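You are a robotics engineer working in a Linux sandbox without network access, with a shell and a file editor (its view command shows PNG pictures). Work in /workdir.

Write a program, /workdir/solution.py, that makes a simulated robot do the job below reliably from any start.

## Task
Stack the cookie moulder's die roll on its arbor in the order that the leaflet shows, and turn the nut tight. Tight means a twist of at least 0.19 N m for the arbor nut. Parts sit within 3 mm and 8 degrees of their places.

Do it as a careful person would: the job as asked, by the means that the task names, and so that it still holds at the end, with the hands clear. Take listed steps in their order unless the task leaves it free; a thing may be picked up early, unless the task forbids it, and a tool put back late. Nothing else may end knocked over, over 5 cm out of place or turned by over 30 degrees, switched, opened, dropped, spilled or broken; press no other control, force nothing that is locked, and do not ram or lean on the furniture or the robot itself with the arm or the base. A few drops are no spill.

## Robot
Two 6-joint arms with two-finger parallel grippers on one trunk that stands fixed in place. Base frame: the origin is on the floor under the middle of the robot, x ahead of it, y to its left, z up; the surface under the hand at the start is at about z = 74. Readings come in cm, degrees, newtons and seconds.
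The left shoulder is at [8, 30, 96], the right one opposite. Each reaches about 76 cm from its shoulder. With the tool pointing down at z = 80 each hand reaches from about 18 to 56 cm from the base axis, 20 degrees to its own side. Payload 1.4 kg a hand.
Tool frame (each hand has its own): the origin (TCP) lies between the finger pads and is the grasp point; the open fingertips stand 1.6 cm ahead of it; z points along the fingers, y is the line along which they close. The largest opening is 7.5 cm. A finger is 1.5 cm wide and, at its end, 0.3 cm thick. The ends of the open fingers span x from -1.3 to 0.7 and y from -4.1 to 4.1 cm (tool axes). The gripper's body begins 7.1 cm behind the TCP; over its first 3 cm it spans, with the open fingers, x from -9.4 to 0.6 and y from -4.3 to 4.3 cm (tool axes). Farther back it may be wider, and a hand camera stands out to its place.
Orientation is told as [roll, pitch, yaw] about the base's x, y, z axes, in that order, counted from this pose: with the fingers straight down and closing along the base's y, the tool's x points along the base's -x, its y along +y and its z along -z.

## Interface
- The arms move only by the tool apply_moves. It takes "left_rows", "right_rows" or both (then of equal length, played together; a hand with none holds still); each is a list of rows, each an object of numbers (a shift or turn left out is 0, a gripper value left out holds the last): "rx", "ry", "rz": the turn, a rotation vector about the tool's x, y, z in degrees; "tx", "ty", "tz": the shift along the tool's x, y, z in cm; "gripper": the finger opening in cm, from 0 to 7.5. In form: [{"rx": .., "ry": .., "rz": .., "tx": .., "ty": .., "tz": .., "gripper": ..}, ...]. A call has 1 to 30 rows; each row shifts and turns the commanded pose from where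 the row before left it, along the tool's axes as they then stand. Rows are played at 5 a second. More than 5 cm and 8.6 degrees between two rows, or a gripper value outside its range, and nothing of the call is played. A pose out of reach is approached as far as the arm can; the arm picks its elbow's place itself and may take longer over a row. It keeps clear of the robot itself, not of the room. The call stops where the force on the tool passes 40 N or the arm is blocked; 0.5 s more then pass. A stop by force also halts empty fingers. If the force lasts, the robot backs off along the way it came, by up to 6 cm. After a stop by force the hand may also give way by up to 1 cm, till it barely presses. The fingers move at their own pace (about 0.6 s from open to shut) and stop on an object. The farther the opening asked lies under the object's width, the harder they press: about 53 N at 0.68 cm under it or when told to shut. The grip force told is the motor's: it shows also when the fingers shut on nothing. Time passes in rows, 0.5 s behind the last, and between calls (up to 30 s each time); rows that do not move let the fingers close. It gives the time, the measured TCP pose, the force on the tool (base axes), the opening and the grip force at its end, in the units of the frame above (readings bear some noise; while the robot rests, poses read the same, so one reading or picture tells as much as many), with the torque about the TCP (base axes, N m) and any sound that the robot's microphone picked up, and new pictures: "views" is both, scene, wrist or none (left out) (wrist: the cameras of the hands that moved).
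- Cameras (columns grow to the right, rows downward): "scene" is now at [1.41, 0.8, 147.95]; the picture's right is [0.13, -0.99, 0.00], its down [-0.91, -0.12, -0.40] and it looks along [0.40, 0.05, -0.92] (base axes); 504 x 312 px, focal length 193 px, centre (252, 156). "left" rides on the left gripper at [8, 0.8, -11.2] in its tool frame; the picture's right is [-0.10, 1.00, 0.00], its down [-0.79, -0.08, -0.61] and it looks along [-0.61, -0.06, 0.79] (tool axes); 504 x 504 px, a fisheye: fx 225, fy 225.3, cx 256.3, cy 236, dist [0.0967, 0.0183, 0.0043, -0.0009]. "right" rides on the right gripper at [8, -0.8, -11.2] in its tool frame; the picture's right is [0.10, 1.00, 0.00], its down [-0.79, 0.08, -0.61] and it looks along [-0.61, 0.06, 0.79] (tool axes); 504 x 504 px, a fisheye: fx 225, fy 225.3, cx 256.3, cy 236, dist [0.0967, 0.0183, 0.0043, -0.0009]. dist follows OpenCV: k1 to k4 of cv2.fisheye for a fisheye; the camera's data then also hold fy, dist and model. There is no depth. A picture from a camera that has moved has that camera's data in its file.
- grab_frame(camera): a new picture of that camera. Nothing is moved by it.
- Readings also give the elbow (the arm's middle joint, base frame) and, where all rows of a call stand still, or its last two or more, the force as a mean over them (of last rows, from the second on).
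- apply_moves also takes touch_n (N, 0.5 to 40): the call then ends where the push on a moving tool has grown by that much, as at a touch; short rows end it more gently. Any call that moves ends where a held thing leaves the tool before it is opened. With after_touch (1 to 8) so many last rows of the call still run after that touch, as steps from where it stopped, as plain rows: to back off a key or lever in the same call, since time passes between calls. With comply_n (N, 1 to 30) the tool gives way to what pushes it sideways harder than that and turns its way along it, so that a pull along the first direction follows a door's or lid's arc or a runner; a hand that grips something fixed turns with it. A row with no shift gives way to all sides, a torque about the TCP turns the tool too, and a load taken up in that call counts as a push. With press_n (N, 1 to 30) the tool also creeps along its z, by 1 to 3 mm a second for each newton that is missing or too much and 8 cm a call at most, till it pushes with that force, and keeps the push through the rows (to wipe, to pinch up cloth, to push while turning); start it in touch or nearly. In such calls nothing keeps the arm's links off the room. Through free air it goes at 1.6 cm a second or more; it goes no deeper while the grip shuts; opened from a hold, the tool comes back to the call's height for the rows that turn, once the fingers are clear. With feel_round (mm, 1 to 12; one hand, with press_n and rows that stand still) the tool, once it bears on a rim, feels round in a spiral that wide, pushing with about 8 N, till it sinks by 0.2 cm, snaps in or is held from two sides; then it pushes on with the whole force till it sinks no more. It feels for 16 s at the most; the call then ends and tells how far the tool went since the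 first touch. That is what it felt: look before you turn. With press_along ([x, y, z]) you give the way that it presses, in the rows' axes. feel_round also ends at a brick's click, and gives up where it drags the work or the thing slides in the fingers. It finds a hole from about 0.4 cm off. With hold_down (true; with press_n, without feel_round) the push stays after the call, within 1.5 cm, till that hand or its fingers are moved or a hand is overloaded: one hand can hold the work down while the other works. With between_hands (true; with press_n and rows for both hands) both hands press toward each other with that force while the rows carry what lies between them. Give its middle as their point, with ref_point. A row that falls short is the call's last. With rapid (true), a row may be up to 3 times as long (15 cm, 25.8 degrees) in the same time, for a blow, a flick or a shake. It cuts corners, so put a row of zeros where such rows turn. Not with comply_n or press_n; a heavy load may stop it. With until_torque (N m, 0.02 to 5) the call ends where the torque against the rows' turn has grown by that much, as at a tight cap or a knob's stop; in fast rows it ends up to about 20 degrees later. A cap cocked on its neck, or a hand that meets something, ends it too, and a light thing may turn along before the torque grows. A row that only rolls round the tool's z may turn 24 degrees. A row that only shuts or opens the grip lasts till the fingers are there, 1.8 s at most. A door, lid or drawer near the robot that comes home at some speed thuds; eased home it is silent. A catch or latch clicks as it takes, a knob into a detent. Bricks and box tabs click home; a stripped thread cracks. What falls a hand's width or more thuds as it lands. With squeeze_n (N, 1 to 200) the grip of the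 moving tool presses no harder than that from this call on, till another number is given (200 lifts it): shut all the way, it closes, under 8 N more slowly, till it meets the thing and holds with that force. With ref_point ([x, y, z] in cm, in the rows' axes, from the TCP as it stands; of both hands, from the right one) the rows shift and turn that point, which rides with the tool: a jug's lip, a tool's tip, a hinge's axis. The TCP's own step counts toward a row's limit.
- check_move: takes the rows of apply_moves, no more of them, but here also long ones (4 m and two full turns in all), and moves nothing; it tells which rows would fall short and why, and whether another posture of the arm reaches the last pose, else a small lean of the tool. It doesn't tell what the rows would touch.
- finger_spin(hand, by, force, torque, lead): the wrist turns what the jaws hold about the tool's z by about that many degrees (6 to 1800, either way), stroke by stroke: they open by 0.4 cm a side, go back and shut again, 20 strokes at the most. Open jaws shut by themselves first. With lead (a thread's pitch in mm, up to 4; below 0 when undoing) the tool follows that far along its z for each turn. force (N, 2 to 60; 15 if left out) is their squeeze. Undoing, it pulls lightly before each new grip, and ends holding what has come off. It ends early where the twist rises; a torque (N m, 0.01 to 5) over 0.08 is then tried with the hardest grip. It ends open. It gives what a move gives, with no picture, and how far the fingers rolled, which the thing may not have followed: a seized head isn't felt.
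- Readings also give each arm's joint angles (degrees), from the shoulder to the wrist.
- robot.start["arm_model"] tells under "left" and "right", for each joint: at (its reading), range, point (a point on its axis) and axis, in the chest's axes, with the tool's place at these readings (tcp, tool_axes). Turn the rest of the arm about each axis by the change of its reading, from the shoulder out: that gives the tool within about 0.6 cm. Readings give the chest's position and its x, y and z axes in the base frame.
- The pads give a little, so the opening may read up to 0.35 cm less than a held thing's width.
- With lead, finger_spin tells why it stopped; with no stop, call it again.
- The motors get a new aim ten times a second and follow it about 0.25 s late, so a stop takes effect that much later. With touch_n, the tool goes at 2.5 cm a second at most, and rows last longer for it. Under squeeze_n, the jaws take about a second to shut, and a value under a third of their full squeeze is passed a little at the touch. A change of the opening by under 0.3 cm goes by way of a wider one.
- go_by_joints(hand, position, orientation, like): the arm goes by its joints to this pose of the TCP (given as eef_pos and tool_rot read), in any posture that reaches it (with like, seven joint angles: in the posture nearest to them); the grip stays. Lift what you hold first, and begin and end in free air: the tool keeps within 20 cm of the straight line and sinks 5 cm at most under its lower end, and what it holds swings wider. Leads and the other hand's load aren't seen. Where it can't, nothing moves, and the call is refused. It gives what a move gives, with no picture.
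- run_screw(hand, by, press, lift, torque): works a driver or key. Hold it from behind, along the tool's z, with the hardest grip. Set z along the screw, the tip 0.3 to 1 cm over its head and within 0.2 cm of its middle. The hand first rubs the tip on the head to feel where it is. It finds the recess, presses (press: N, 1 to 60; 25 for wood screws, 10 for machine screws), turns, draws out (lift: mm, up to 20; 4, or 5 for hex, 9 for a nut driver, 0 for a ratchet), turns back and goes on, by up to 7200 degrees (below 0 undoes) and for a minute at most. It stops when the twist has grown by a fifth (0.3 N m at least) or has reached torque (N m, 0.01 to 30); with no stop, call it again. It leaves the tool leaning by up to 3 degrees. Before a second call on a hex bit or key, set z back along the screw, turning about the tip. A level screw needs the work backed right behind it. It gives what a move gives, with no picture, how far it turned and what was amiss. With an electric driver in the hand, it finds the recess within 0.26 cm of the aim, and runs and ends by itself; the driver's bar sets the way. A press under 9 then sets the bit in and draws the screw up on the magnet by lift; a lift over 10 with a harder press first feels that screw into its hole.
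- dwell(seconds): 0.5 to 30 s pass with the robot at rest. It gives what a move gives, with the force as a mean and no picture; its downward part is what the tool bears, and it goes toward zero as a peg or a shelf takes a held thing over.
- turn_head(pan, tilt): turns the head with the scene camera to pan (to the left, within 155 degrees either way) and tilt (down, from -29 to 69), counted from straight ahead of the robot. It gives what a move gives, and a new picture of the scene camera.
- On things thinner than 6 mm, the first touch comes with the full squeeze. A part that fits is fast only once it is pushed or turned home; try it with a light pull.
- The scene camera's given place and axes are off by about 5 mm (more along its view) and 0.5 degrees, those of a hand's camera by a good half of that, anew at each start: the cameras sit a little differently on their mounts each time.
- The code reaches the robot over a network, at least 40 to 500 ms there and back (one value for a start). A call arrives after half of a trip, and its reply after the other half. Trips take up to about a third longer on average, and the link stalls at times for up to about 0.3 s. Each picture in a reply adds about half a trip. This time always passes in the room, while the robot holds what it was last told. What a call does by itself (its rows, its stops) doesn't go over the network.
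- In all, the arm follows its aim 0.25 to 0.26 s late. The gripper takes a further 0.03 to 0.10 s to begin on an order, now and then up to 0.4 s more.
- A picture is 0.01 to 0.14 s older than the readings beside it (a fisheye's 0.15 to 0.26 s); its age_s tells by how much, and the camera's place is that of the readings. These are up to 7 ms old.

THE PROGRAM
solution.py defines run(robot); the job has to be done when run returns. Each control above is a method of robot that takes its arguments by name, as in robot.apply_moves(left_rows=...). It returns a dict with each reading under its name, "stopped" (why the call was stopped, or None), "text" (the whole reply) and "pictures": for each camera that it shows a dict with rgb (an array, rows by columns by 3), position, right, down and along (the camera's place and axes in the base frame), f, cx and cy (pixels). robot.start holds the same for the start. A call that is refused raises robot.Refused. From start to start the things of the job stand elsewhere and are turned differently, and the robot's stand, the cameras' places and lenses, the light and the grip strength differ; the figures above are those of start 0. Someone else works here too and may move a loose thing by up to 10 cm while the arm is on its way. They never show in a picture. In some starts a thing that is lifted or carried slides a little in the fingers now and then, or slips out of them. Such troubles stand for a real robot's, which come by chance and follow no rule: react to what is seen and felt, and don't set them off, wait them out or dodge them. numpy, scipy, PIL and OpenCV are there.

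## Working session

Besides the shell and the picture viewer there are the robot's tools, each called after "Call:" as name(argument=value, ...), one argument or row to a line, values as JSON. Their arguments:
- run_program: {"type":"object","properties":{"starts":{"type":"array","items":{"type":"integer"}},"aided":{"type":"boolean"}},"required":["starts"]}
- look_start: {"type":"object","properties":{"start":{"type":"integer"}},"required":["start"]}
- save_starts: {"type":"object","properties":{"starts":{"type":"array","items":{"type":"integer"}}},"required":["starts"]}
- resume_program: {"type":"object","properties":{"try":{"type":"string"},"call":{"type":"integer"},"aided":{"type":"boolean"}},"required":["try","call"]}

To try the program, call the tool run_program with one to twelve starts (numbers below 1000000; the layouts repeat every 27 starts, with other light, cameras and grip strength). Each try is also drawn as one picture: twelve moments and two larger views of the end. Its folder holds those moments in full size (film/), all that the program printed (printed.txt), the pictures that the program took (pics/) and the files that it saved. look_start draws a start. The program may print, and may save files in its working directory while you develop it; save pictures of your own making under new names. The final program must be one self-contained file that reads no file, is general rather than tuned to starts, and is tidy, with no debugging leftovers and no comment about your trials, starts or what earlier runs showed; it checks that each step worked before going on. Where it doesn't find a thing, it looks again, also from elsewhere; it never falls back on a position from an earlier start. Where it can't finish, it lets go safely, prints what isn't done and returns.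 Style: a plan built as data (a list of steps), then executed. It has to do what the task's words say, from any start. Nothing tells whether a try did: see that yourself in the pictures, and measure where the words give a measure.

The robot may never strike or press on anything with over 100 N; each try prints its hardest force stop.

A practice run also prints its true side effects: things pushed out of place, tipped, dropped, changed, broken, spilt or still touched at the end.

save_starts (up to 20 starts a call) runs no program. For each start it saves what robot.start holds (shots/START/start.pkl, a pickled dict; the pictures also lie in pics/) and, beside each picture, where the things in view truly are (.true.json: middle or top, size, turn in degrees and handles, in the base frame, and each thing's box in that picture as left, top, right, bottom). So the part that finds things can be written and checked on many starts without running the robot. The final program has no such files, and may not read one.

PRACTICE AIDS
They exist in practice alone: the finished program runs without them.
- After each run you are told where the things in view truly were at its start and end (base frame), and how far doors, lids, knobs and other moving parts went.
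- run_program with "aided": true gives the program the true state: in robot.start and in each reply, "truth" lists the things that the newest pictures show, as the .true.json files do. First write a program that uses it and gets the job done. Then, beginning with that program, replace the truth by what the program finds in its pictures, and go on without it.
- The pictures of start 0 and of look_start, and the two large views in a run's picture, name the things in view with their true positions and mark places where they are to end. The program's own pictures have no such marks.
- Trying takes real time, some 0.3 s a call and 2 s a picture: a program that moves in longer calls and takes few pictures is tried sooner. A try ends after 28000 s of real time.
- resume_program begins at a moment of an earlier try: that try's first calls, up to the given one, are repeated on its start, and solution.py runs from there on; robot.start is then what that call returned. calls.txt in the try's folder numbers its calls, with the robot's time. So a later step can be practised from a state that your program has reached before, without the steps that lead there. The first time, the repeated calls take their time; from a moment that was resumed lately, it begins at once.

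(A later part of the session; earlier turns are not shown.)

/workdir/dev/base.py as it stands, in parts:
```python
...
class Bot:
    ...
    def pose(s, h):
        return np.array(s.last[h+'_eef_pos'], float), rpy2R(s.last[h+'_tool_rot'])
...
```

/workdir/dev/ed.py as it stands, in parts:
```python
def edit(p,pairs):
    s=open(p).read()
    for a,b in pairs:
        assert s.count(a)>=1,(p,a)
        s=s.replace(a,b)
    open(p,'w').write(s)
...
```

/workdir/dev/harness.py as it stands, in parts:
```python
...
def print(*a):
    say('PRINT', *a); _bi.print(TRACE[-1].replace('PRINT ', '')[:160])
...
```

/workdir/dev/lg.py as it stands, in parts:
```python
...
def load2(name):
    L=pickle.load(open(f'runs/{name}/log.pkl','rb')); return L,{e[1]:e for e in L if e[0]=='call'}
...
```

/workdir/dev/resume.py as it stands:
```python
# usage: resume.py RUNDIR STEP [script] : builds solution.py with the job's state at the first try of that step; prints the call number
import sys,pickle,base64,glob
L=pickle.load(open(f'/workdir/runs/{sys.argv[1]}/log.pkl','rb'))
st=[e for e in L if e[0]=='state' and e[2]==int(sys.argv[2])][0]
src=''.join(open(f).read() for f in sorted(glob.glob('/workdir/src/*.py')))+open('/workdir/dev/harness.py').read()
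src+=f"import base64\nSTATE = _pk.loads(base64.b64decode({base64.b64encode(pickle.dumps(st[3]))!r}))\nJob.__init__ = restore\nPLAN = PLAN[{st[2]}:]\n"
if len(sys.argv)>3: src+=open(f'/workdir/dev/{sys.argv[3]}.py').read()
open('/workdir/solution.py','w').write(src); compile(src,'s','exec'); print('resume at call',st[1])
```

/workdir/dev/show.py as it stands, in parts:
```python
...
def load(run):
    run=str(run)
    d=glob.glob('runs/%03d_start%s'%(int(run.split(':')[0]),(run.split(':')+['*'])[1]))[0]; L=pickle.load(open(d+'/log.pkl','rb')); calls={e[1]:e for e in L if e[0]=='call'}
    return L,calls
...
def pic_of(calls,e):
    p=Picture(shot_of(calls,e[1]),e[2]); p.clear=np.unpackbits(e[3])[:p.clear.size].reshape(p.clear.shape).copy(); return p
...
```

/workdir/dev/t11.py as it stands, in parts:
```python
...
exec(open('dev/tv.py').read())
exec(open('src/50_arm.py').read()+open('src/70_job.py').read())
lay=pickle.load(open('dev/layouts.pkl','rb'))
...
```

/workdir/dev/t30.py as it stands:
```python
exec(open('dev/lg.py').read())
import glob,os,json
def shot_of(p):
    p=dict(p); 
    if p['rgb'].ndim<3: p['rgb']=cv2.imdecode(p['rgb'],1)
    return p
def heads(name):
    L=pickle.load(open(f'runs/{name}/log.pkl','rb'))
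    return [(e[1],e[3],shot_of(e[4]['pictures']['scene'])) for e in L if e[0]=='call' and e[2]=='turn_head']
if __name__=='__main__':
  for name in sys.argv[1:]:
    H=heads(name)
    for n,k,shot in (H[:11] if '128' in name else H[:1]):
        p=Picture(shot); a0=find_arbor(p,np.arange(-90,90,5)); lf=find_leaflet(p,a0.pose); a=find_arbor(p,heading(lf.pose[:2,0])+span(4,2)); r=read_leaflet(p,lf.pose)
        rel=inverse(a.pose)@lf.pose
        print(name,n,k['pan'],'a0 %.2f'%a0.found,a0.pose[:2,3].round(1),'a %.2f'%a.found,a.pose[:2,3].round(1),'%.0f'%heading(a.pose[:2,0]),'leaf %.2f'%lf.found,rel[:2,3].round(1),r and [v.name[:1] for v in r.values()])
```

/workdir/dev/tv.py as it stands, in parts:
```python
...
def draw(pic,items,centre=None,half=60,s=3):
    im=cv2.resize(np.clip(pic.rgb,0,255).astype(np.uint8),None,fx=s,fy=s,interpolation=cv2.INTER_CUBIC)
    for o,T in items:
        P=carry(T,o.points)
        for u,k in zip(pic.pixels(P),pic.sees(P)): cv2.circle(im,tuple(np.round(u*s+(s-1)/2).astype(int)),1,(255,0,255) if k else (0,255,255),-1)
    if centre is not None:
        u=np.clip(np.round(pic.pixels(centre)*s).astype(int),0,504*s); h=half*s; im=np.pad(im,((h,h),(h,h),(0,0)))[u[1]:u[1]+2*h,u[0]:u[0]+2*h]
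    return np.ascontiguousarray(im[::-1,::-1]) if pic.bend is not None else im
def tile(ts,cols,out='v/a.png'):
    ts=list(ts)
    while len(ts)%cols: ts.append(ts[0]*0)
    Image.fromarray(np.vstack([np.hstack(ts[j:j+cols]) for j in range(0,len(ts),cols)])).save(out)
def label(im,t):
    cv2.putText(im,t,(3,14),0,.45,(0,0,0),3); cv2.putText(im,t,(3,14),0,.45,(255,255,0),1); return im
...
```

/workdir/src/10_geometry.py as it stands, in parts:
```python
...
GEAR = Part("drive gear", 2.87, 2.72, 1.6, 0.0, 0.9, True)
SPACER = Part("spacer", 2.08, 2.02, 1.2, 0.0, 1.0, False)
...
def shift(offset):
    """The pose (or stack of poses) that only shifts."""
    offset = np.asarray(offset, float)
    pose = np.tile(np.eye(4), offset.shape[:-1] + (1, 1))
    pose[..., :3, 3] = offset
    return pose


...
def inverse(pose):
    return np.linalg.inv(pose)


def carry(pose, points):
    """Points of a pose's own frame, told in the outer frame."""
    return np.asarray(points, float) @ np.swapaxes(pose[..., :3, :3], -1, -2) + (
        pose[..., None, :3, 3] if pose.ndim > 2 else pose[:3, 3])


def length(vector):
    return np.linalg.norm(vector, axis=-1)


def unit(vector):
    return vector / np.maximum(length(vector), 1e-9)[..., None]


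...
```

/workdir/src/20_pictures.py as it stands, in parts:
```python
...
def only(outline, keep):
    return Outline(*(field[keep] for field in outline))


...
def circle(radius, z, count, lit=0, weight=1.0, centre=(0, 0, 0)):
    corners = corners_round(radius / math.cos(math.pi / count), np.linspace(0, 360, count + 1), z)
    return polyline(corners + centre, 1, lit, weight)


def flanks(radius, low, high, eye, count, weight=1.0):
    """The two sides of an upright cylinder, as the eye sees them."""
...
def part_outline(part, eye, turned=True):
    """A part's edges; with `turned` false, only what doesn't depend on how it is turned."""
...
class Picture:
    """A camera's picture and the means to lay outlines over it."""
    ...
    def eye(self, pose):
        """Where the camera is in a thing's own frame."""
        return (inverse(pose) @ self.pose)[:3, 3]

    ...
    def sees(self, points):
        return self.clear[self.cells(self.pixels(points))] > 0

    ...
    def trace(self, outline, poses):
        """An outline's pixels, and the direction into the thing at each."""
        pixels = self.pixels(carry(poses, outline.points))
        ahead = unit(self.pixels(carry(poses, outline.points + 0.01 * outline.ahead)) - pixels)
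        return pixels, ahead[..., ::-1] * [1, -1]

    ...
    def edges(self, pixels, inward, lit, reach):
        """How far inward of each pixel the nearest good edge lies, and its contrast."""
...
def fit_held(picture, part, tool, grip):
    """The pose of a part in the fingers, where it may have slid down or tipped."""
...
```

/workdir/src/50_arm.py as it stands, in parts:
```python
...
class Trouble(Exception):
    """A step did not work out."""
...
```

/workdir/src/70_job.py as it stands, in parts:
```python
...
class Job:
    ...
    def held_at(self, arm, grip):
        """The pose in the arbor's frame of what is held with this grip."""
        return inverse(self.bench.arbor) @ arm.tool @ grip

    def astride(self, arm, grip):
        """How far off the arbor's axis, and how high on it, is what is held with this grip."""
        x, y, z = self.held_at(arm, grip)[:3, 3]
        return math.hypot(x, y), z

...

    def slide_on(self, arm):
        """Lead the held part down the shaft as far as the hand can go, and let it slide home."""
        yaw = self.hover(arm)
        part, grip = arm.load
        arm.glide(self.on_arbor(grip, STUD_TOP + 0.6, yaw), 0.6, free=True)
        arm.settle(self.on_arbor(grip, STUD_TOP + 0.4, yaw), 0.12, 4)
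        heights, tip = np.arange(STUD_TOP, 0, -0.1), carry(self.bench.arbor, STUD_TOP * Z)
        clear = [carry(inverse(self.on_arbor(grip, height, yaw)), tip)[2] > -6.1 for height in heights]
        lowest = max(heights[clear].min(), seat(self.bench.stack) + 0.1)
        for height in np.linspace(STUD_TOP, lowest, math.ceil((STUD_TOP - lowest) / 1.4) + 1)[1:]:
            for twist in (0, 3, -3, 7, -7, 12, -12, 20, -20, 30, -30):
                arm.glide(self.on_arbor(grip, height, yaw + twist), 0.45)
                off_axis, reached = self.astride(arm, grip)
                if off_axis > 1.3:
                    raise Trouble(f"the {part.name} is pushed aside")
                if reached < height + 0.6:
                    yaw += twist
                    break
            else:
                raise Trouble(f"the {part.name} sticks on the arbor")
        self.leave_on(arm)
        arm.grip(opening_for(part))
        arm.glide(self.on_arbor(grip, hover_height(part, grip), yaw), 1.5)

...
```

```bash
cd /workdir; cat dev/t35.py; cat dev/show.py | head -40; cat dev/lg.py; grep TRUE runs/020_*/trace.txt | wc -l
```

```text
exec(open('dev/lg.py').read())
tiles=[]; import os; H=int(os.environ.get("H",44)); SC=352//H
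for tag in sys.argv[1:]:
    run,s,n=tag.split(':'); L,calls=load2(f'{int(run):03d}_start{s}')
    e=[e for e in L if e[0]=='part' and e[1]==int(n)][0]; p=pic_of(calls,e); T=e[6][0]; part=PARTS[e[4]]
    im=draw(p,[],carry(T,part.height/2*Z-0.8*Z),H,SC)
    im2=draw(p,[(part_outline(part,p.eye(T)),T)],carry(T,part.height/2*Z-0.8*Z),H,SC)
    m=(im!=im2).any(-1).astype(np.uint8); m=cv2.dilate(m,np.ones((3,3))); im[m>0]=(0,0,255)
    tiles.append(label(im,tag+' '+str(p.eye(T).round(1))))
tile(tiles,2)
# usage: show.py RUN n1 n2 ... [-h half] [-s scale] [-c cols]: pictures of these calls with the fits laid over
exec(open('dev/tv.py').read())
import argparse
def load(run):
    run=str(run)
    d=glob.glob('runs/%03d_start%s'%(int(run.split(':')[0]),(run.split(':')+['*'])[1]))[0]; L=pickle.load(open(d+'/log.pkl','rb')); calls={e[1]:e for e in L if e[0]=='call'}
    return L,calls
def shot_of(calls,n):
    k=max(m for m in calls if m<=n and calls[m][4].get('pictures'))
    s=dict(next(iter(calls[k][4]['pictures'].values()))); s['rgb']=cv2.imdecode(s['rgb'],1); return s
def pic_of(calls,e):
    p=Picture(shot_of(calls,e[1]),e[2]); p.clear=np.unpackbits(e[3])[:p.clear.size].reshape(p.clear.shape).copy(); return p
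if __name__=='__main__':
    ap=argparse.ArgumentParser(); ap.add_argument('run'); ap.add_argument('n',nargs='*'); ap.add_argument('-H',type=int,default=110); ap.add_argument('-s',type=int,default=3); ap.add_argument('-c',type=int,default=2); ap.add_argument('-r',action='store_true'); a=ap.parse_args()
    tiles=[]; cache={}
    for tag in a.n:
        run=a.run+':'+tag.split(':')[0] if ':' in tag else a.run; n=int(tag.split(':')[-1])
        if run not in cache: cache[run]=load(run)
        L,calls=cache[run]
        es=[e for e in L if e[0] in('part','arbor') and e[1]==n]; items=[]
        if not es:
            p=Picture(shot_of(calls,n)); tiles.append(label(draw(p,[],carry(p.pose,[0,0,10]),a.H,a.s),tag)); continue
        for e in es:
            p=pic_of(calls,e); T=e[6][0]; eye=p.eye(T)
            if e[0]=='part': items.append((part_outline(PARTS[e[4]],eye),T)); c=T[:3,3]
            else: st=[PARTS[k] for k in e[4]]; items+=[(foot_outline(eye,st),T),(top_outline(eye,st),T)]; c=carry(T,[0,0,14])
        tiles.append(label(draw(p,[] if a.r else items,c,a.H,a.s),tag))
    tile(tiles,min(a.c,len(tiles)))
exec(open('dev/show.py').read().split("if __name"+"__")[0])
def load2(name):
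    L=pickle.load(open(f'runs/{name}/log.pkl','rb')); return L,{e[1]:e for e in L if e[0]=='call'}
def arbor_entries(L):
    seen=set(); return [e for e in L if e[0]=='arbor' and not (e[1] in seen or seen.add(e[1]))]
72
```

```bash
cd /workdir; python3 dev/show.py 22 26 28 30 -H 70 -s 4 -c 3; cp v/a.png v/b.png; python3 dev/show.py 22 26 28 30 -H 70 -s 4 -c 3 -r; python3 -c "
import cv2,numpy as np
cv2.imwrite('v/a.png',np.vstack([cv2.imread('v/a.png'),cv2.imread('v/b.png')]))"
```

```text
(no output)
```

View /workdir/v/a.png

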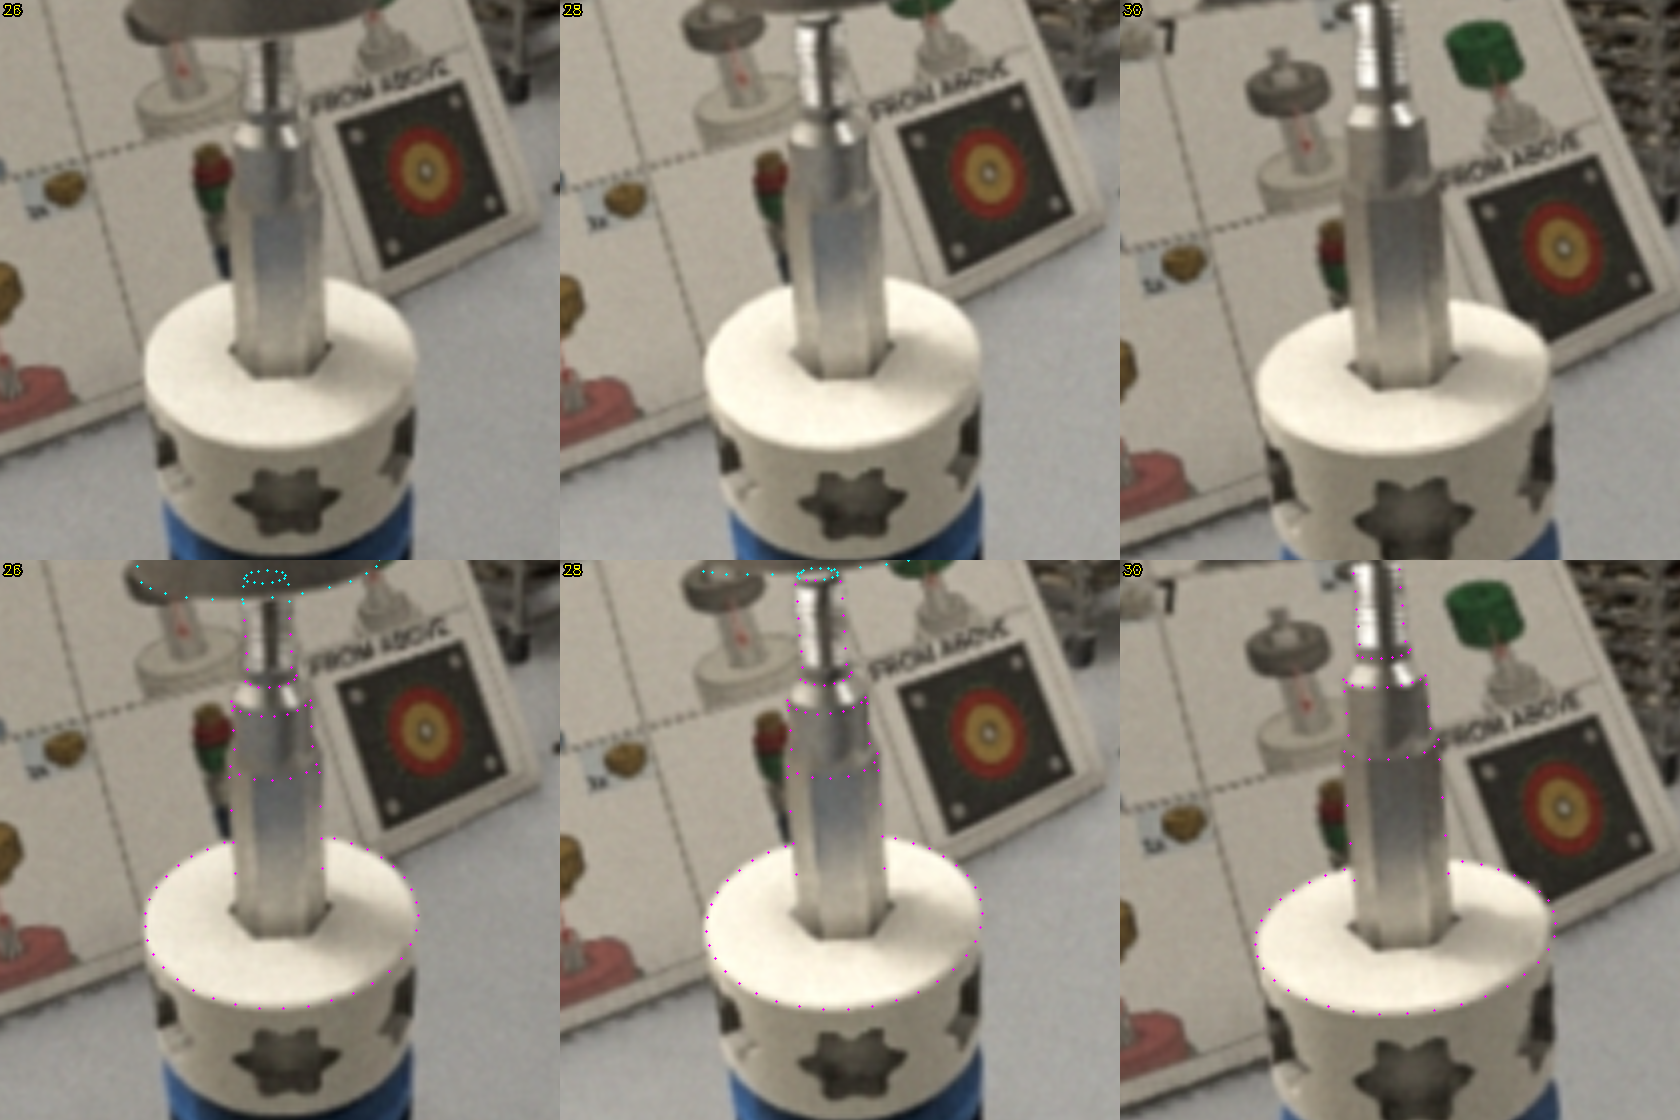

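```bash
cd /workdir; python3 - <<'E'
exec(open('dev/lg.py').read())
tiles=[]
for run,ns in (('022_start421',(26,28,30)),('021_start421',(221,223,225))):
    L,calls=load2(run)
    for n in ns:
        e=[e for e in L if e[0]=='part' and e[1]==n][0]; p=pic_of(calls,e); T=e[6][0]; part=PARTS[e[4]]
        tiles.append(label(draw(p,[(part_outline(part,p.eye(T)),T)],carry(T,part.height/2*Z),55,5),'%d %s exp %s'%(n,p.eye(T).round(1),p.eye(e[5]).round(1))))
tile(tiles,3)
E
```

```text
(no output)
```

View /workdir/v/a.png

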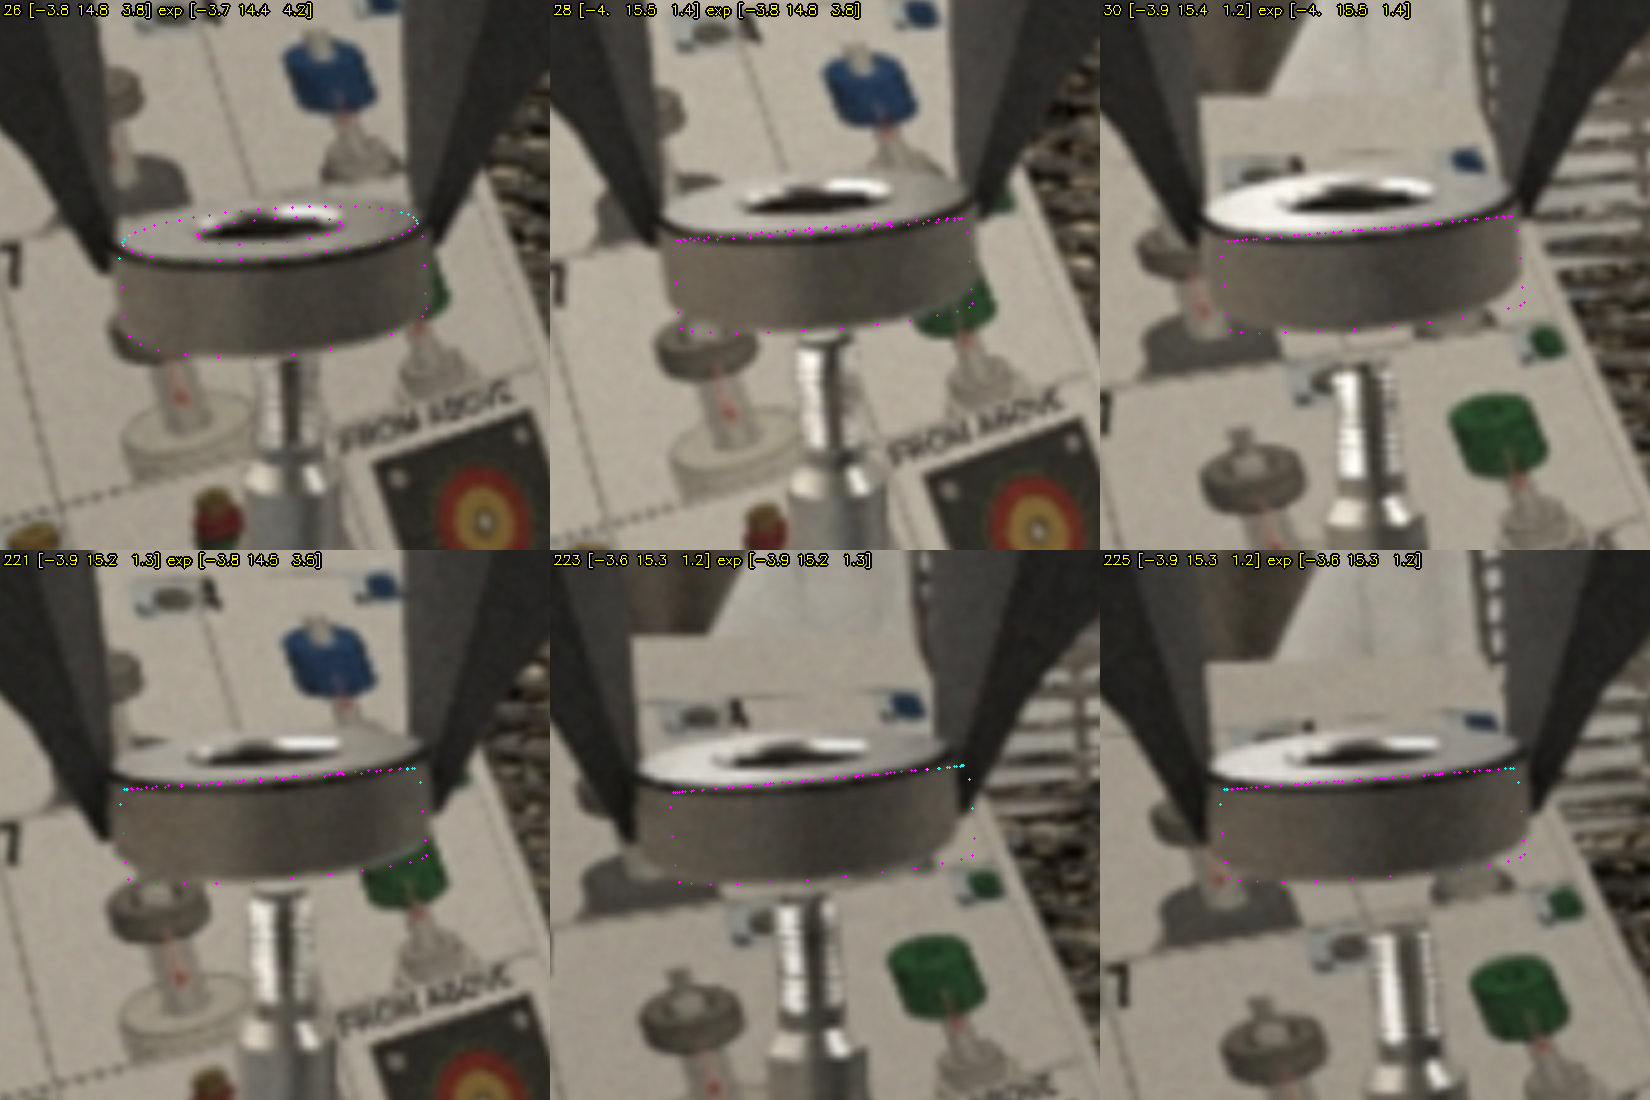

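```bash
cd /workdir; cat dev/t39.py; python3 - <<'E'
import re,glob,pickle,numpy as np
rows=[]
for d in sorted(glob.glob('runs/020_*')):
    L=pickle.load(open(d+'/log.pkl','rb'))
    ax=None
    for e in L[::-1]:
        if e[0]=='call' and e[4].get('truth'):
            t=e[4]['truth']; t=t['things'] if isinstance(t,dict) else t
            c=[x['centre'][:2] for x in t if 'ring' in x['name']]
            if len(c)>=2: ax=np.mean(c,0); break
    for l in open(d+'/trace.txt'):
        if ' PICK ' in l: tilt=int(l.split('tilt ')[1].split()[0])
        if 'TRUE' in l:
            a=[np.array(x.replace(',',' ').split(),float) for x in re.findall(r'\[([^\]]*)\]',l)]
            err=a[1]-(a[0]-np.r_[ax,0]); eye=a[2]
            rows.append((l.split('TRUE ')[1][:4],tilt,err@eye,err@np.cross([0,0,1],eye),err[2]))
for nm in sorted({r[0] for r in rows}):
    for t in sorted({r[1] for r in rows}):
        q=[r[2:] for r in rows if r[0]==nm and r[1]==t]
        if q: print(nm,t,'toward eye',np.round([x[0] for x in q],2),'side',np.round(np.abs([x[1] for x in q]).max(),2),'z',np.round(np.mean([x[2] for x in q]),2))
E
```

```text
exec(open('dev/lg.py').read())
import os
from multiprocessing import Pool
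def one(name):
    L,calls=load2(name); state=[e for e in L if e[0]=='state'][-1][3]; out=[]; last=None
    for e in L:
        if e[0]!='part' or np.allclose(e[5],state['arbor']): continue
        p=pic_of(calls,e); part=PARTS[e[4]]; side=next(iter(calls[e[1]][4]['pictures']))
        if e[5][2,3]<80:
            if part is NUT:
                f=fit_loose(p,part,e[6][0],0.6); last=(inverse(e[6][0])@f.pose)
            else: last=np.eye(4)
            continue
        if last is None: continue
        X0=e[5]@last; last=None
        tool=p.pose@inverse(inverse(rd(calls[e[1]][4],side))@Picture(shot_of(calls,e[1])).pose)
        f=fit_held(p,part,tool,inverse(tool)@X0); eye=p.eye(X0); d=(inverse(X0)@f.pose)[:3,3]; o=(inverse(X0)@e[6][0])[:3,3]
        out.append((name[-9:],e[1],part.name,e[6][1],f.found,o[:2]@unit(eye[:2]),o[2],d[:2]@unit(eye[:2]),d[2],lean(inverse(X0)@f.pose),math.degrees(math.atan2(eye[2]-part.height,length(eye[:2])))))
    return out
if __name__=='__main__':
    cv2.setNumThreads(1)
    with Pool(2) as P: R=sum(P.map(one,[n for n in sorted(os.listdir('runs')) if n[:3] in (sys.argv[1:] or ('014','016','019'))]),[])
    for k in PARTS:
        A=np.array([r[3:] for r in R if r[2]==k]); print(k,len(A),'found min',np.sort(A[:,1])[:3].round(2),'old toward %.2f sd %.2f | new toward %.2f sd %.2f, z %.2f sd %.2f'%(np.median(A[:,2]),A[:,2].std(),np.median(A[:,4]),A[:,4].std(),np.median(A[:,5]),A[:,5].std()))
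    for r in R:
        if abs(r[7])>0.3 or abs(r[8])>0.4 or r[4]<0.62 or r[9]>2: print(*r[:3],'found %.2f>%.2f old %.2f %.2f new %.2f %.2f tip %.1f elev %.0f'%r[3:])
arbo 20 toward eye [-0.03] side 0.08 z -0.09
arbo 25 toward eye [0.19] side 0.01 z 0.13
arbo 30 toward eye [ 0.05 -0.14  0.13 -0.05] side 0.04 z -0.02
arbo 35 toward eye [-0.06  0.08] side 0.02 z 0.03
blue 30 toward eye [-0.13 -0.26] side 0.04 z -0.12
blue 35 toward eye [-0.22 -0.21 -0.24] side 0.09 z -0.11
blue 40 toward eye [ 0.08 -0.28  0.07] side 0.13 z -0.05
driv 30 toward eye [ 0.18  0.08 -0.02  0.14  0.02 -0.14] side 0.05 z 0.01
driv 35 toward eye [0.1] side 0.0 z 0.02
driv 40 toward eye [-0.5] side 0.02 z -0.15
end  20 toward eye [-0.02] side 0.04 z -0.13
end  25 toward eye [-0.31] side 0.08 z -0.25
end  30 toward eye [-0.42 -0.26 -0.21 -0.29] side 0.08 z -0.14
end  35 toward eye [-0.3  -0.18] side 0.07 z -0.12
gree 30 toward eye [-0.17 -0.32] side 0.04 z -0.17
gree 35 toward eye [-0.28 -0.34] side 0.01 z -0.16
gree 40 toward eye [-0.43 -0.32 -0.47 -0.24] side 0.15 z -0.15
spac 20 toward eye [ 0.13  0.11 -0.01] side 0.1 z 0.0
spac 25 toward eye [-0.14 -0.08] side 0.02 z -0.08
spac 30 toward eye [-0.1  -0.02 -0.21 -0.2  -0.21 -0.18 -0.12 -0.22 -0.08 -0.15 -0.33 -0.2 ] side 0.07 z -0.11
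spac 35 toward eye [-0.5  -0.06 -0.15 -0.36 -0.17 -0.03 -0.24] side 0.04 z -0.1
whit 20 toward eye [-0.02] side 0.03 z -0.13
whit 30 toward eye [-0.08 -0.13] side 0.06 z -0.13
whit 35 toward eye [-0.13 -0.31] side 0.03 z -0.15
whit 40 toward eye [-0.21 -0.08 -0.18] side 0.05 z -0.08
```

```bash
cd /workdir; cat > dev/t42.py <<'E'
# collect held-part pictures with the true pose (via the arbor fit)
exec(open('dev/lg.py').read())
import os
S=[]
def things(r):
    t=r.get('truth'); return [] if not t else t['things'] if isinstance(t,dict) else t
for name in sorted(os.listdir('runs')):
    if not os.path.exists(f'runs/{name}/log.pkl'): continue
    try: L,calls=load2(name)
    except Exception as x: continue
    if not any(things(c[4]) for c in calls.values()): continue
    ax=[x['centre'][:2] for c in list(calls.values())[::-1] for x in things(c[4]) if ('gear' in x['name'] or 'ring' in x['name']) and 76.9<x['centre'][2]<89.1 and round(x['centre'][2],1) in (77.0,80.5,84.7,88.9) and not x.get('tilt')][:6]
    if not ax: continue
    ax=np.median(ax,0); k=0
    A={e[1]:e for e in L if e[0]=='arbor'}; seen=set()
    for e in L:
        if e[0]!='part' or e[1] not in A or e[5][2,3]<90 or e[1] in seen or len(e)<7: continue
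        seen.add(e[1]); a=A[e[1]]
        up=[t for t in things(calls[e[1]][4]) if t['name']==e[4] and t['centre'][2]>93.8]
        if not up or a[6][1]<0.55: continue
        arb=a[5]; fitted=a[6][0]   # expected (bench frame) and fitted
        true=np.array(up[0]['centre'])-np.r_[ax,74]+arb[:3,3]
        true=carry(fitted@inverse(arb),true)
        S.append(dict(name=name,n=e[1],part=e[4],expected=e[5],fit=e[6][0],found=e[6][1],true=true,tilt=up[0].get('tilt',0),pose=e[2],clear=e[3],shot=next(iter(calls[e[1]][4]['pictures'].values())),arbor=arb,afit=fitted,stack=a[4],aclear=a[3],true0=np.array(up[0]['centre'])-np.r_[ax,74]+arb[:3,3],
            tool=e[2]@inverse(inverse(rd(calls[e[1]][4],next(iter(calls[e[1]][4]['pictures']))))@Picture(shot_of(calls,e[1])).pose))); k+=1
    print(name,k,end='; ')
pickle.dump(S,open('dev/held.pkl','wb'))
E
python3 dev/t42.py; nproc
```

```text
007_start0 3; 008_start0 11; 013_start0 0; 020_start304 9; 020_start311 12; 020_start315 11; 020_start316 9; 020_start317 10; 020_start319 9; 020_start320 10; 020_start322 9; 022_start421 3; 2
```

```bash
cd /workdir; cat > dev/t43.py <<'E'
exec(open('dev/lg.py').read())
S=pickle.load(open('dev/held.pkl','rb'))
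def pic(s,key='clear'):
    sh=dict(s['shot']); sh['rgb']=cv2.imdecode(sh['rgb'],1); p=Picture(sh,s['pose']); p.clear=np.unpackbits(s[key])[:p.clear.size].reshape(p.clear.shape).copy(); return p
def kind(n): return 'ring' if 'ring' in n else n.split()[-1]
if __name__=='__main__':
  R={}
  for s in S:
    p=pic(s); part=PARTS[s['part']]; T=s['fit']; eye=p.pose[:3,3]; c=carry(T,part.height/2*Z)
    ray=unit(c-eye); d=(c-s['true'])@ray; e=p.eye(T); el=math.degrees(math.atan2(e[2]-part.height,length(e[:2])))
    if el<3: continue
    T2=shift(-d*ray)@T; e=p.eye(T2)
    face=circle(part.face,part.height,48); near=lambda o:np.sum(unit(o.points*[1,1,0])*unit(e*[1,1,0]),-1)
    segs=dict(fnear=only(face,near(face)>0.6),ffar=only(face,near(face)<-0.6),fside=only(face,abs(near(face))<0.45),under=(lambda o:only(o,near(o)>0.6))(circle(part.radius,part.under,48)),flank=flanks(part.radius,part.under,part.height,e,8))
    out=[]
    for k,o in segs.items():
        o=only(o,p.sees(carry(T2,o.points)))
        if len(o.points)<2: out.append(np.nan); continue
        px,inw=p.trace(o,T2); off,con=p.edges(px,inw,o.lit,2.5); out.append(np.median(off[con>0.08]) if (con>0.08).sum()>1 else np.nan)
    R.setdefault(kind(s['part']),[]).append([el,d,length(c-eye)]+out)
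  print('elev d dist',list(segs))
  for k,A in R.items():
    A=np.array(A); A=A[np.argsort(A[:,0])]
    for B in np.array_split(A,3): print(k,len(B),np.nanmedian(B,0).round(2),'sd d',B[:,1].std().round(2))
E
python3 dev/t43.py 2>&1 | grep -v Warn
```

```text
  for B in np.array_split(A,3): print(k,len(B),np.nanmedian(B,0).round(2),'sd d',B[:,1].std().round(2))
elev d dist ['fnear', 'ffar', 'fside', 'under', 'flank']
gear 5 [13.26  0.28 15.03  0.03  0.26  0.1   1.26  1.19] sd d 0.26
gear 5 [24.24 -0.03 14.75 -0.28  0.11 -0.67  1.52 -0.19] sd d 0.13
gear 4 [34.86 -0.14 14.88  0.13 -0.05 -0.17  0.8  -0.18] sd d 0.09
spacer 12 [20.99  0.25 14.93  0.15  0.24  0.4   1.   -0.2 ] sd d 0.2
spacer 11 [25.91  0.23 15.26  0.09  0.23  0.37  1.06 -0.31] sd d 0.09
spacer 11 [35.43  0.07 14.43 -0.36 -0.03 -0.27  0.8  -0.37] sd d 0.11
ring 10 [11.36  0.29 14.48 -0.18  0.49  0.44  0.93  0.36] sd d 0.19
ring 10 [17.05  0.32 14.54 -0.01  0.59 -0.43  1.14  0.92] sd d 0.09
ring 10 [28.28  0.2  14.78  0.04  0.5   0.84  0.68  0.39] sd d 0.04
collar 3 [20.94  0.29 14.78  0.2   0.52  0.59  0.82 -0.14] sd d 0.05
collar 3 [24.59  0.33 15.05  0.26  0.51 -0.55  1.14 -0.12] sd d 0.07
collar 2 [33.52  0.26 14.82  0.18  0.51   nan  1.7  -0.15] sd d 0.13
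nut 3 [20.08 -0.01 14.58 -0.    0.03   nan  0.05 -0.28] sd d 0.06
nut 3 [24.52  0.09 14.85 -0.05  0.18   nan  0.28 -0.21] sd d 0.13
nut 2 [31.85 -0.03 14.8  -0.01  0.04 -0.41  0.09  0.01] sd d 0.18
```

```bash
cd /workdir; cat > dev/t44.py <<'E'
exec(open('dev/t43.py').read().split("if __name"+"__")[0])
from multiprocessing import Pool
def run1(args):
    s,under,dface=args
    global SPACER,GEAR
    p=pic(s); old=PARTS[s['part']]; part=old._replace(under=under,face=old.face-dface)
    keep=SPACER,GEAR
    if old is SPACER: SPACER=part
    if old is GEAR: GEAR=part
    f=fit_held(p,part,s['tool'],inverse(s['tool'])@s['expected']); SPACER,GEAR=keep
    c=carry(f.pose,part.height/2*Z); e=p.eye(f.pose); el=math.degrees(math.atan2(e[2]-part.height,length(e[:2])))
    return kind(s['part']),el,(c-s['true'])@unit(c-p.pose[:3,3]),f.found
if __name__=='__main__':
  cv2.setNumThreads(1); T=[s for s in S if 'nut' not in s['part'] and not (s['name'][:3]=='022' and s['n']>28)]
  with Pool(2) as P:
    for under,dface in eval(sys.argv[1]):
        R=P.map(run1,[(s,under,dface) for s in T]); print('under',under,'dface',dface)
        for k in ('gear','spacer','ring','collar'):
            A=np.array([r[1:] for r in R if r[0]==k]); A=A[np.argsort(A[:,0])]
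            print('  ',k,' '.join('el%.0f %.2f±%.2f'%(B[:,0].mean(),B[:,1].mean(),B[:,1].std()) for B in np.array_split(A,3)),'max %.2f found %.2f min %.2f'%(np.abs(A[:,1]).max(),A[:,2].mean(),A[:,2].min()))
E
time python3 dev/t44.py "[(0,0),(0.07,0),(0.07,0.04),(0.1,0.07)]"
```

```text
under 0 dface 0
   gear el14 0.19±0.23 el24 -0.01±0.13 el33 -0.14±0.07 max 0.55 found 0.85 min 0.78
   spacer el18 0.35±0.32 el26 0.22±0.09 el35 0.02±0.09 max 1.17 found 0.83 min 0.67
   ring el11 0.26±0.19 el18 0.31±0.10 el27 0.20±0.04 max 0.54 found 0.88 min 0.71
   collar el21 0.27±0.05 el25 0.33±0.07 el34 0.27±0.14 max 0.42 found 0.87 min 0.80
under 0.07 dface 0
   gear el14 0.17±0.23 el24 -0.01±0.14 el33 -0.14±0.06 max 0.53 found 0.86 min 0.78
   spacer el19 0.12±0.21 el26 0.09±0.09 el35 -0.03±0.09 max 0.57 found 0.84 min 0.67
   ring el11 0.09±0.17 el17 0.15±0.11 el27 0.07±0.04 max 0.34 found 0.88 min 0.73
   collar el21 0.05±0.06 el24 0.11±0.03 el34 0.24±0.12 max 0.37 found 0.87 min 0.81
under 0.07 dface 0.04
   gear el14 0.22±0.27 el24 -0.00±0.13 el33 -0.13±0.07 max 0.69 found 0.85 min 0.79
   spacer el19 0.06±0.24 el26 -0.00±0.08 el35 -0.17±0.11 max 0.53 found 0.84 min 0.67
   ring el11 0.09±0.17 el18 0.14±0.11 el27 0.06±0.05 max 0.36 found 0.90 min 0.79
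   collar el21 0.05±0.07 el25 0.08±0.03 el33 0.18±0.01 max 0.19 found 0.89 min 0.82
under 0.1 dface 0.07
   gear el14 0.24±0.26 el24 -0.01±0.14 el33 -0.15±0.06 max 0.55 found 0.85 min 0.76
   spacer el19 -0.09±0.29 el26 -0.12±0.10 el35 -0.32±0.15 max 0.66 found 0.84 min 0.74
   ring el11 0.01±0.16 el18 0.07±0.11 el27 -0.01±0.04 max 0.26 found 0.91 min 0.80
   collar el22 -0.05±0.05 el25 -0.01±0.03 el33 0.07±0.00 max 0.11 found 0.91 min 0.83
real	0m39.164s
user	1m5.520s
sys	0m10.194s
```

```bash
cd /workdir; cp -r src src_run021; python3 dev/t44.py "[(0.11,0),(0.11,0.04),(0.08,0.02)]"; cat dev/ed.py; cat dev/t33.py | head -40
```

```text
under 0.11 dface 0
   gear el14 0.23±0.25 el24 -0.00±0.13 el33 -0.16±0.06 max 0.55 found 0.86 min 0.76
   spacer el18 0.04±0.24 el25 -0.01±0.08 el35 -0.08±0.07 max 0.53 found 0.83 min 0.63
   ring el11 -0.02±0.16 el17 0.07±0.11 el27 0.01±0.06 max 0.25 found 0.88 min 0.72
   collar el21 -0.02±0.05 el24 0.03±0.02 el34 0.25±0.10 max 0.35 found 0.88 min 0.82
under 0.11 dface 0.04
   gear el14 0.34±0.24 el24 -0.00±0.14 el33 -0.13±0.07 max 0.74 found 0.84 min 0.77
   spacer el19 -0.06±0.25 el26 -0.08±0.08 el35 -0.18±0.07 max 0.53 found 0.85 min 0.72
   ring el11 -0.02±0.17 el17 0.05±0.11 el27 -0.00±0.05 max 0.25 found 0.90 min 0.76
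   collar el21 -0.04±0.06 el24 -0.01±0.02 el33 0.14±0.03 max 0.18 found 0.90 min 0.80
under 0.08 dface 0.02
   gear el14 0.18±0.23 el24 0.05±0.24 el33 -0.16±0.05 max 0.55 found 0.86 min 0.77
   spacer el19 0.06±0.23 el26 0.02±0.08 el35 -0.09±0.07 max 0.53 found 0.84 min 0.68
   ring el11 0.06±0.17 el17 0.12±0.11 el27 0.05±0.04 max 0.33 found 0.90 min 0.75
   collar el21 0.02±0.05 el24 0.08±0.02 el33 0.24±0.06 max 0.30 found 0.88 min 0.80
def edit(p,pairs):
    s=open(p).read()
    for a,b in pairs:
        assert s.count(a)>=1,(p,a)
        s=s.replace(a,b)
    open(p,'w').write(s)
def block(p,start,end,new):
    s=open(p).read(); a=s.index(start); b=s.index(end,a) if end else len(s); open(p,'w').write(s[:a]+new+s[b:])
exec(open('dev/t30.py').read().split("if __name"+"__")[0])
from multiprocessing import Pool
ALL=[GEAR,SPACER,SPACER,SPACER,BLUE,WHITE,GREEN,COLLAR,NUT]
LY=pickle.load(open('dev/layouts.pkl','rb'))
def one(job):
    i,shot=job
    p=Picture(shot); t0=time.time(); a=find_arbor(p,np.arange(-90,90,5)); lf=find_leaflet(p,a.pose); a=find_arbor(p,heading(lf.pose[:2,0])+span(4,2)); b=Bench(a.pose,lf.pose); t1=time.time()-t0
    rings=read_leaflet(p,lf.pose)
    off=length(a.pose[:2,3]-LY[i%27][0][:2,3]) if i%27 in LY else -1
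    s='%d(%d) a %.2f off %.1f leaf %.2f %s'%(i,i%27,a.found,off,lf.found,rings and ''.join(v.name[0] for v in rings.values()))
    flag=a.found<0.8 or off>3 or lf.found<0.5 or not rings
    if os.path.exists(f'shots/{i}'):
        ch=choose_parts(find_parts(p,b),ALL); tr=[t for t in truth(i) if t['name'] in PARTS]
        good=lambda c:any(t['name']==c.part.name and length(c.pose[:2,3]-t['centre'][:2])<2.2 for t in tr)
        bad=[(c.part.name[:6],c.pose[:2,3].round().tolist(),round(float(c.score),2)) for c in ch if not good(c)]
        weak=[(c.part.name[:6],round(float(c.score),2)) for c in ch if good(c) and c.score<SURE_SCORE]
        if bad or weak or len(ch)<9: flag=True; s+=f' n {len(ch)} BAD {bad} weak {weak}'
    return flag,s,t1,rings and ''.join(v.name[0] for v in rings.values())
if __name__=='__main__':
    cv2.setNumThreads(1)
    jobs=[(int(d),pickle.load(open(f'shots/{d}/start.pkl','rb'))['pictures']['scene']) for d in sorted(os.listdir('shots'),key=int)]
    jobs+=[(int(n.split('start')[1]),h[2]) for n in ('016_start128','016_start121') for h in heads(n)[:4]]
    with Pool(2) as p: R=p.map(one,jobs)
    for f,s,t,r in R:
        if f: print(s)
    print(len(R),max(r[2] for r in R),{r[3] for r in R})
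```

```bash
cd /workdir; python3 - <<'E'
exec(open('dev/ed.py').read())
edit('src/70_job.py',[("""                off_axis, reached = self.astride(arm, grip)
                if off_axis > 1.3:
                    raise Trouble(f"the {part.name} is pushed aside")
                if reached < height + 0.6:
""","""                off_axis, reached = self.astride(arm, arm.load.grip)
                if off_axis > 1.5:
                    raise Trouble(f"the {part.name} is pushed aside")
                grip = self.give_way(arm, grip)
                if reached < height + 0.6:
"""),("""    def slide_on(self, arm):
""","""    def give_way(self, arm, grip):
        \"\"\"The grip, put right by how far the shaft pushes the held part aside.\"\"\"
        held = self.held_at(arm, grip)
        push = held[:3, 3] * [1, 1, 0]
        return grip @ shift(-0.8 * max(length(push) - 0.2, 0) * unit(push) @ held[:3, :3])

    def slide_on(self, arm):
""")])
E
cat > dev/x42.py <<'E'

PLAN = PLAN[:1]
E
python3 dev/resume.py 021_start410 6 x42
```

```text
resume at call 90
```

Call:
resume_program(
  try="021_start410",
  call=90,
)

```text
start 410: the program ran to its end; ended at 220 s after 28 calls; force stops 0; side effects: none; picture: runs/023_start410/film.png
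truly, at the start (base frame, cm): drive gear middle [42.3, 0.5, 74.8], turned 145.0 degrees; spacer middle [34.4, -14.2, 74.6], turned 170.0 degrees; blue die ring middle [51.4, 15.9, 75.5], turned 150.0 degrees; spacer middle [43.4, 22.3, 74.6], turned -74.0 degrees; white die ring middle [37.7, 13.7, 75.5], turned 174.0 degrees; spacer middle [57.9, -18.9, 74.6], turned -88.0 degrees; green die ring middle [33.5, 2.3, 75.5], turned 110.0 degrees; end collar middle [44.1, -9.3, 74.7], turned 180.0 degrees; arbor nut middle [59.2, -3.9, 75.0], turned 117.0 degrees; striped cookie middle [37.1, 36.1, 75.9], turned 115.0 degrees; jam cookie middle [43.7, 36.1, 75.8], turned -78.0 degrees; jam cookie middle [49.8, 36.1, 75.8], turned -39.0 degrees; cocoa cookie middle [36.9, 43.1, 75.8], turned -147.0 degrees; cocoa cookie middle [43.6, 43.2, 75.8], turned -169.0 degrees; cocoa cookie middle [50.2, 43.3, 75.8], turned 31.0 degrees; cookie board middle [50.0, 43.2, 74.5], turned -90.0 degrees
truly, at the end (base frame, cm): drive gear middle [52.0, 1.0, 77.0], turned 150.0 degrees; spacer middle [52.0, 1.0, 78.4], turned -169.0 degrees; blue die ring middle [52.0, 1.0, 80.5], turned 150.0 degrees; spacer middle [43.4, 22.3, 74.6], turned -74.0 degrees; white die ring middle [37.7, 13.7, 75.5], turned 174.0 degrees; spacer middle [57.9, -18.9, 74.6], turned -88.0 degrees; green die ring middle [33.5, 2.3, 75.5], turned 110.0 degrees; end collar middle [44.1, -9.3, 74.7], turned 180.0 degrees; arbor nut middle [51.2, -13.8, 75.0], turned 57.0 degrees; leaflet middle [74.6, -1.9, 87.3], turned -91.0 degrees; jam cookie middle [49.8, 36.1, 75.8], turned -39.0 degrees; striped cookie middle [56.4, 36.2, 75.9], turned 71.0 degrees; jam cookie middle [43.7, 36.1, 75.8], turned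 -78.0 degrees; striped cookie middle [63.1, 36.2, 75.9], turned 136.0 degrees; striped cookie middle [37.1, 36.1, 75.9], turned 115.0 degrees
#28 220s The die roll is stacked and its nut is tight.
```

```bash
cd /workdir; sed -n '/^#1[2-9] /,$p' runs/023_start410/trace.txt | cut -c1-160; python3 dev/resume.py 021_start421 9 x42
```

```text
#12 196s   fit blue die ring 0.91 d [-0.01 -0.02  0.11] [ 0.5 -0.3  6.9]
#12 196s   fit arbor False 0.59 tip d [ 0.19 -0.21 -0.18] [ 0.4  0.2 -0.2]
#12 196s   corr left [ 0.8  0.2  0.1  0.3  1.  -1.9] [ 0.1 -0.1  0.1]
#13 198s   glide 1 [51.1  1.4 96.7] err [-0.11 -0.09 -0.28] [ 0.4  0.1 -0. ] F [-3.   1.6 -0.4] w 5.48
#14 199s   settle 1 [51.1  1.4 96.5] err [0.01 0.02 0.  ] [-0.1  0.3  0. ] F [ 1.7 -2.1 -1.4] w 5.48
#15 200s   glide 1 [51.1  1.4 94.7] err [ 0.16 -0.15  0.25] [-0.2 -0.5 -0.1] F [ 4.4 -3.   3. ] w 5.48
#16 202s   glide 1 [51.1  1.4 93.3] err [ 0.28 -0.17  0.22] [-0.6 -0.4  0.1] F [-3.1  1.7  0.2] w 5.48
#17 204s   glide 1 [51.2  1.4 91.9] err [ 0.26 -0.28  0.3 ] [-0.6 -0.7  0. ] F [-2.9  0.9  0.2] w 5.48
#18 205s   glide 1 [51.3  1.2 90.5] err [ 0.21 -0.18  1.56] [-0.7 -0.8 -0. ] F [-1.5  1.5  6.7] w 5.48
#19 206s   glide 1 [51.4  1.2 90.5] err [ 0.04 -0.24  1.51] [-1.3 -0.6 -0.5] F [-5.6  4.4  5.2] w 5.48
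#20 208s   glide 1 [51.4  1.1 90.5] err [ 0.11 -0.03  1.46] [-1.4 -0.3  2.8] F [-5.2  1.1  5.5] w 5.48
#21 210s   glide 1 [51.4  1.1 90.5] err [ 0.02 -0.16  0.14] [-0.9  0.2 -0.1] F [-1.3  0.1 -0.3] w 5.48
#22 211s   glide 1 [51.4  1.1 89.1] err [-0.01 -0.23  0.  ] [-0.3  0.1 -0.5] F [-3.9  1.8 -0.3] w 5.48
#23 212s   glide 1 [51.4  1.  87.7] err [ 0.04 -0.18  0.24] [-0.5  0.  -0. ] F [-1.3  0.9  0.4] w 5.48
#24 214s   glide 1 [51.4  1.  86.4] err [ 0.09 -0.14  0.09] [-0.1  0.2 -0.1] F [-0.5  0.   1.5] w 5.48
#25 215s   glide 1 [51.4  1.  85. ] err [ 0.11 -0.11  0.15] [-0.2  0.1 -0.1] F [ 0.4 -1.1  1. ] w 5.48
#26 216s   grip 7.50 7.48 0.00 F [ 0.1 -1.3  1. ]
#27 219s   glide 1 [51.4  1.  98.6] err [ 0.25 -0.06  0.38] [-0.6 -0.8 -0.2] F [-0.3  0.5 -2.5] w 7.48
#28 220s   fit arbor False 0.74 tip d [ 0.33 -0.23 -0.13] [0.5 1.3 0. ]
#28 220s   corr left [ 0.9 -0.5  0.3 -0.6  1.4 -2. ] [-0.6  0.3 -0.4]
#28 220s   SEAT blue die ring 0.93 dh -0.00
#28 220s PRINT The die roll is stacked and its nut is tight.
resume at call 193
```

Call:
resume_program(
  try="021_start421",
  call=193,
)

```text
start 421: the program ran to its end; ended at 444 s after 53 calls; force stops 0; side effects: none; picture: runs/024_start421/film.png
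truly, at the start (base frame, cm): drive gear middle [34.1, 7.5, 74.8], turned 153.0 degrees; spacer middle [48.3, -12.3, 74.6], turned 81.0 degrees; blue die ring middle [34.6, 16.6, 75.5], turned 158.0 degrees; spacer middle [60.4, 4.6, 74.6], turned 17.0 degrees; white die ring middle [42.9, 3.0, 75.5], turned -104.0 degrees; spacer middle [58.9, -2.5, 74.6], turned 175.0 degrees; green die ring middle [45.3, 16.9, 75.5], turned 112.0 degrees; end collar middle [40.2, -5.9, 74.7], turned 124.0 degrees; arbor nut middle [56.3, 15.3, 75.0], turned 62.0 degrees; striped cookie middle [37.1, 41.1, 75.9], turned 115.0 degrees; jam cookie middle [43.7, 41.1, 75.8], turned -78.0 degrees; jam cookie middle [49.8, 41.1, 75.8], turned -39.0 degrees; cocoa cookie middle [36.9, 48.1, 75.8], turned -147.0 degrees; cocoa cookie middle [43.6, 48.2, 75.8], turned -169.0 degrees; striped cookie middle [56.4, 41.2, 75.9], turned 71.0 degrees; cocoa cookie middle [50.2, 48.3, 75.8], turned 31.0 degrees
truly, at the end (base frame, cm): drive gear middle [52.0, 6.0, 77.0], turned -150.0 degrees; blue die ring middle [52.0, 6.0, 80.5], turned 150.0 degrees; white die ring middle [52.0, 6.0, 84.7], turned -90.0 degrees; spacer middle [52.0, 6.0, 86.8], turned -150.0 degrees; green die ring middle [45.3, 16.9, 75.5], turned 112.0 degrees; end collar middle [40.2, -5.9, 74.7], turned 124.0 degrees; arbor nut middle [56.3, 15.3, 75.0], turned 62.0 degrees; leaflet middle [74.4, 4.0, 87.3], turned -90.0 degrees; striped cookie middle [56.4, 41.2, 75.9], turned 71.0 degrees; striped cookie middle [63.1, 41.2, 75.9], turned 136.0 degrees
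#7 358s put on the part of panel 7: the spacer is not where it was
#53 444s The die roll is stacked and its nut is tight.
```

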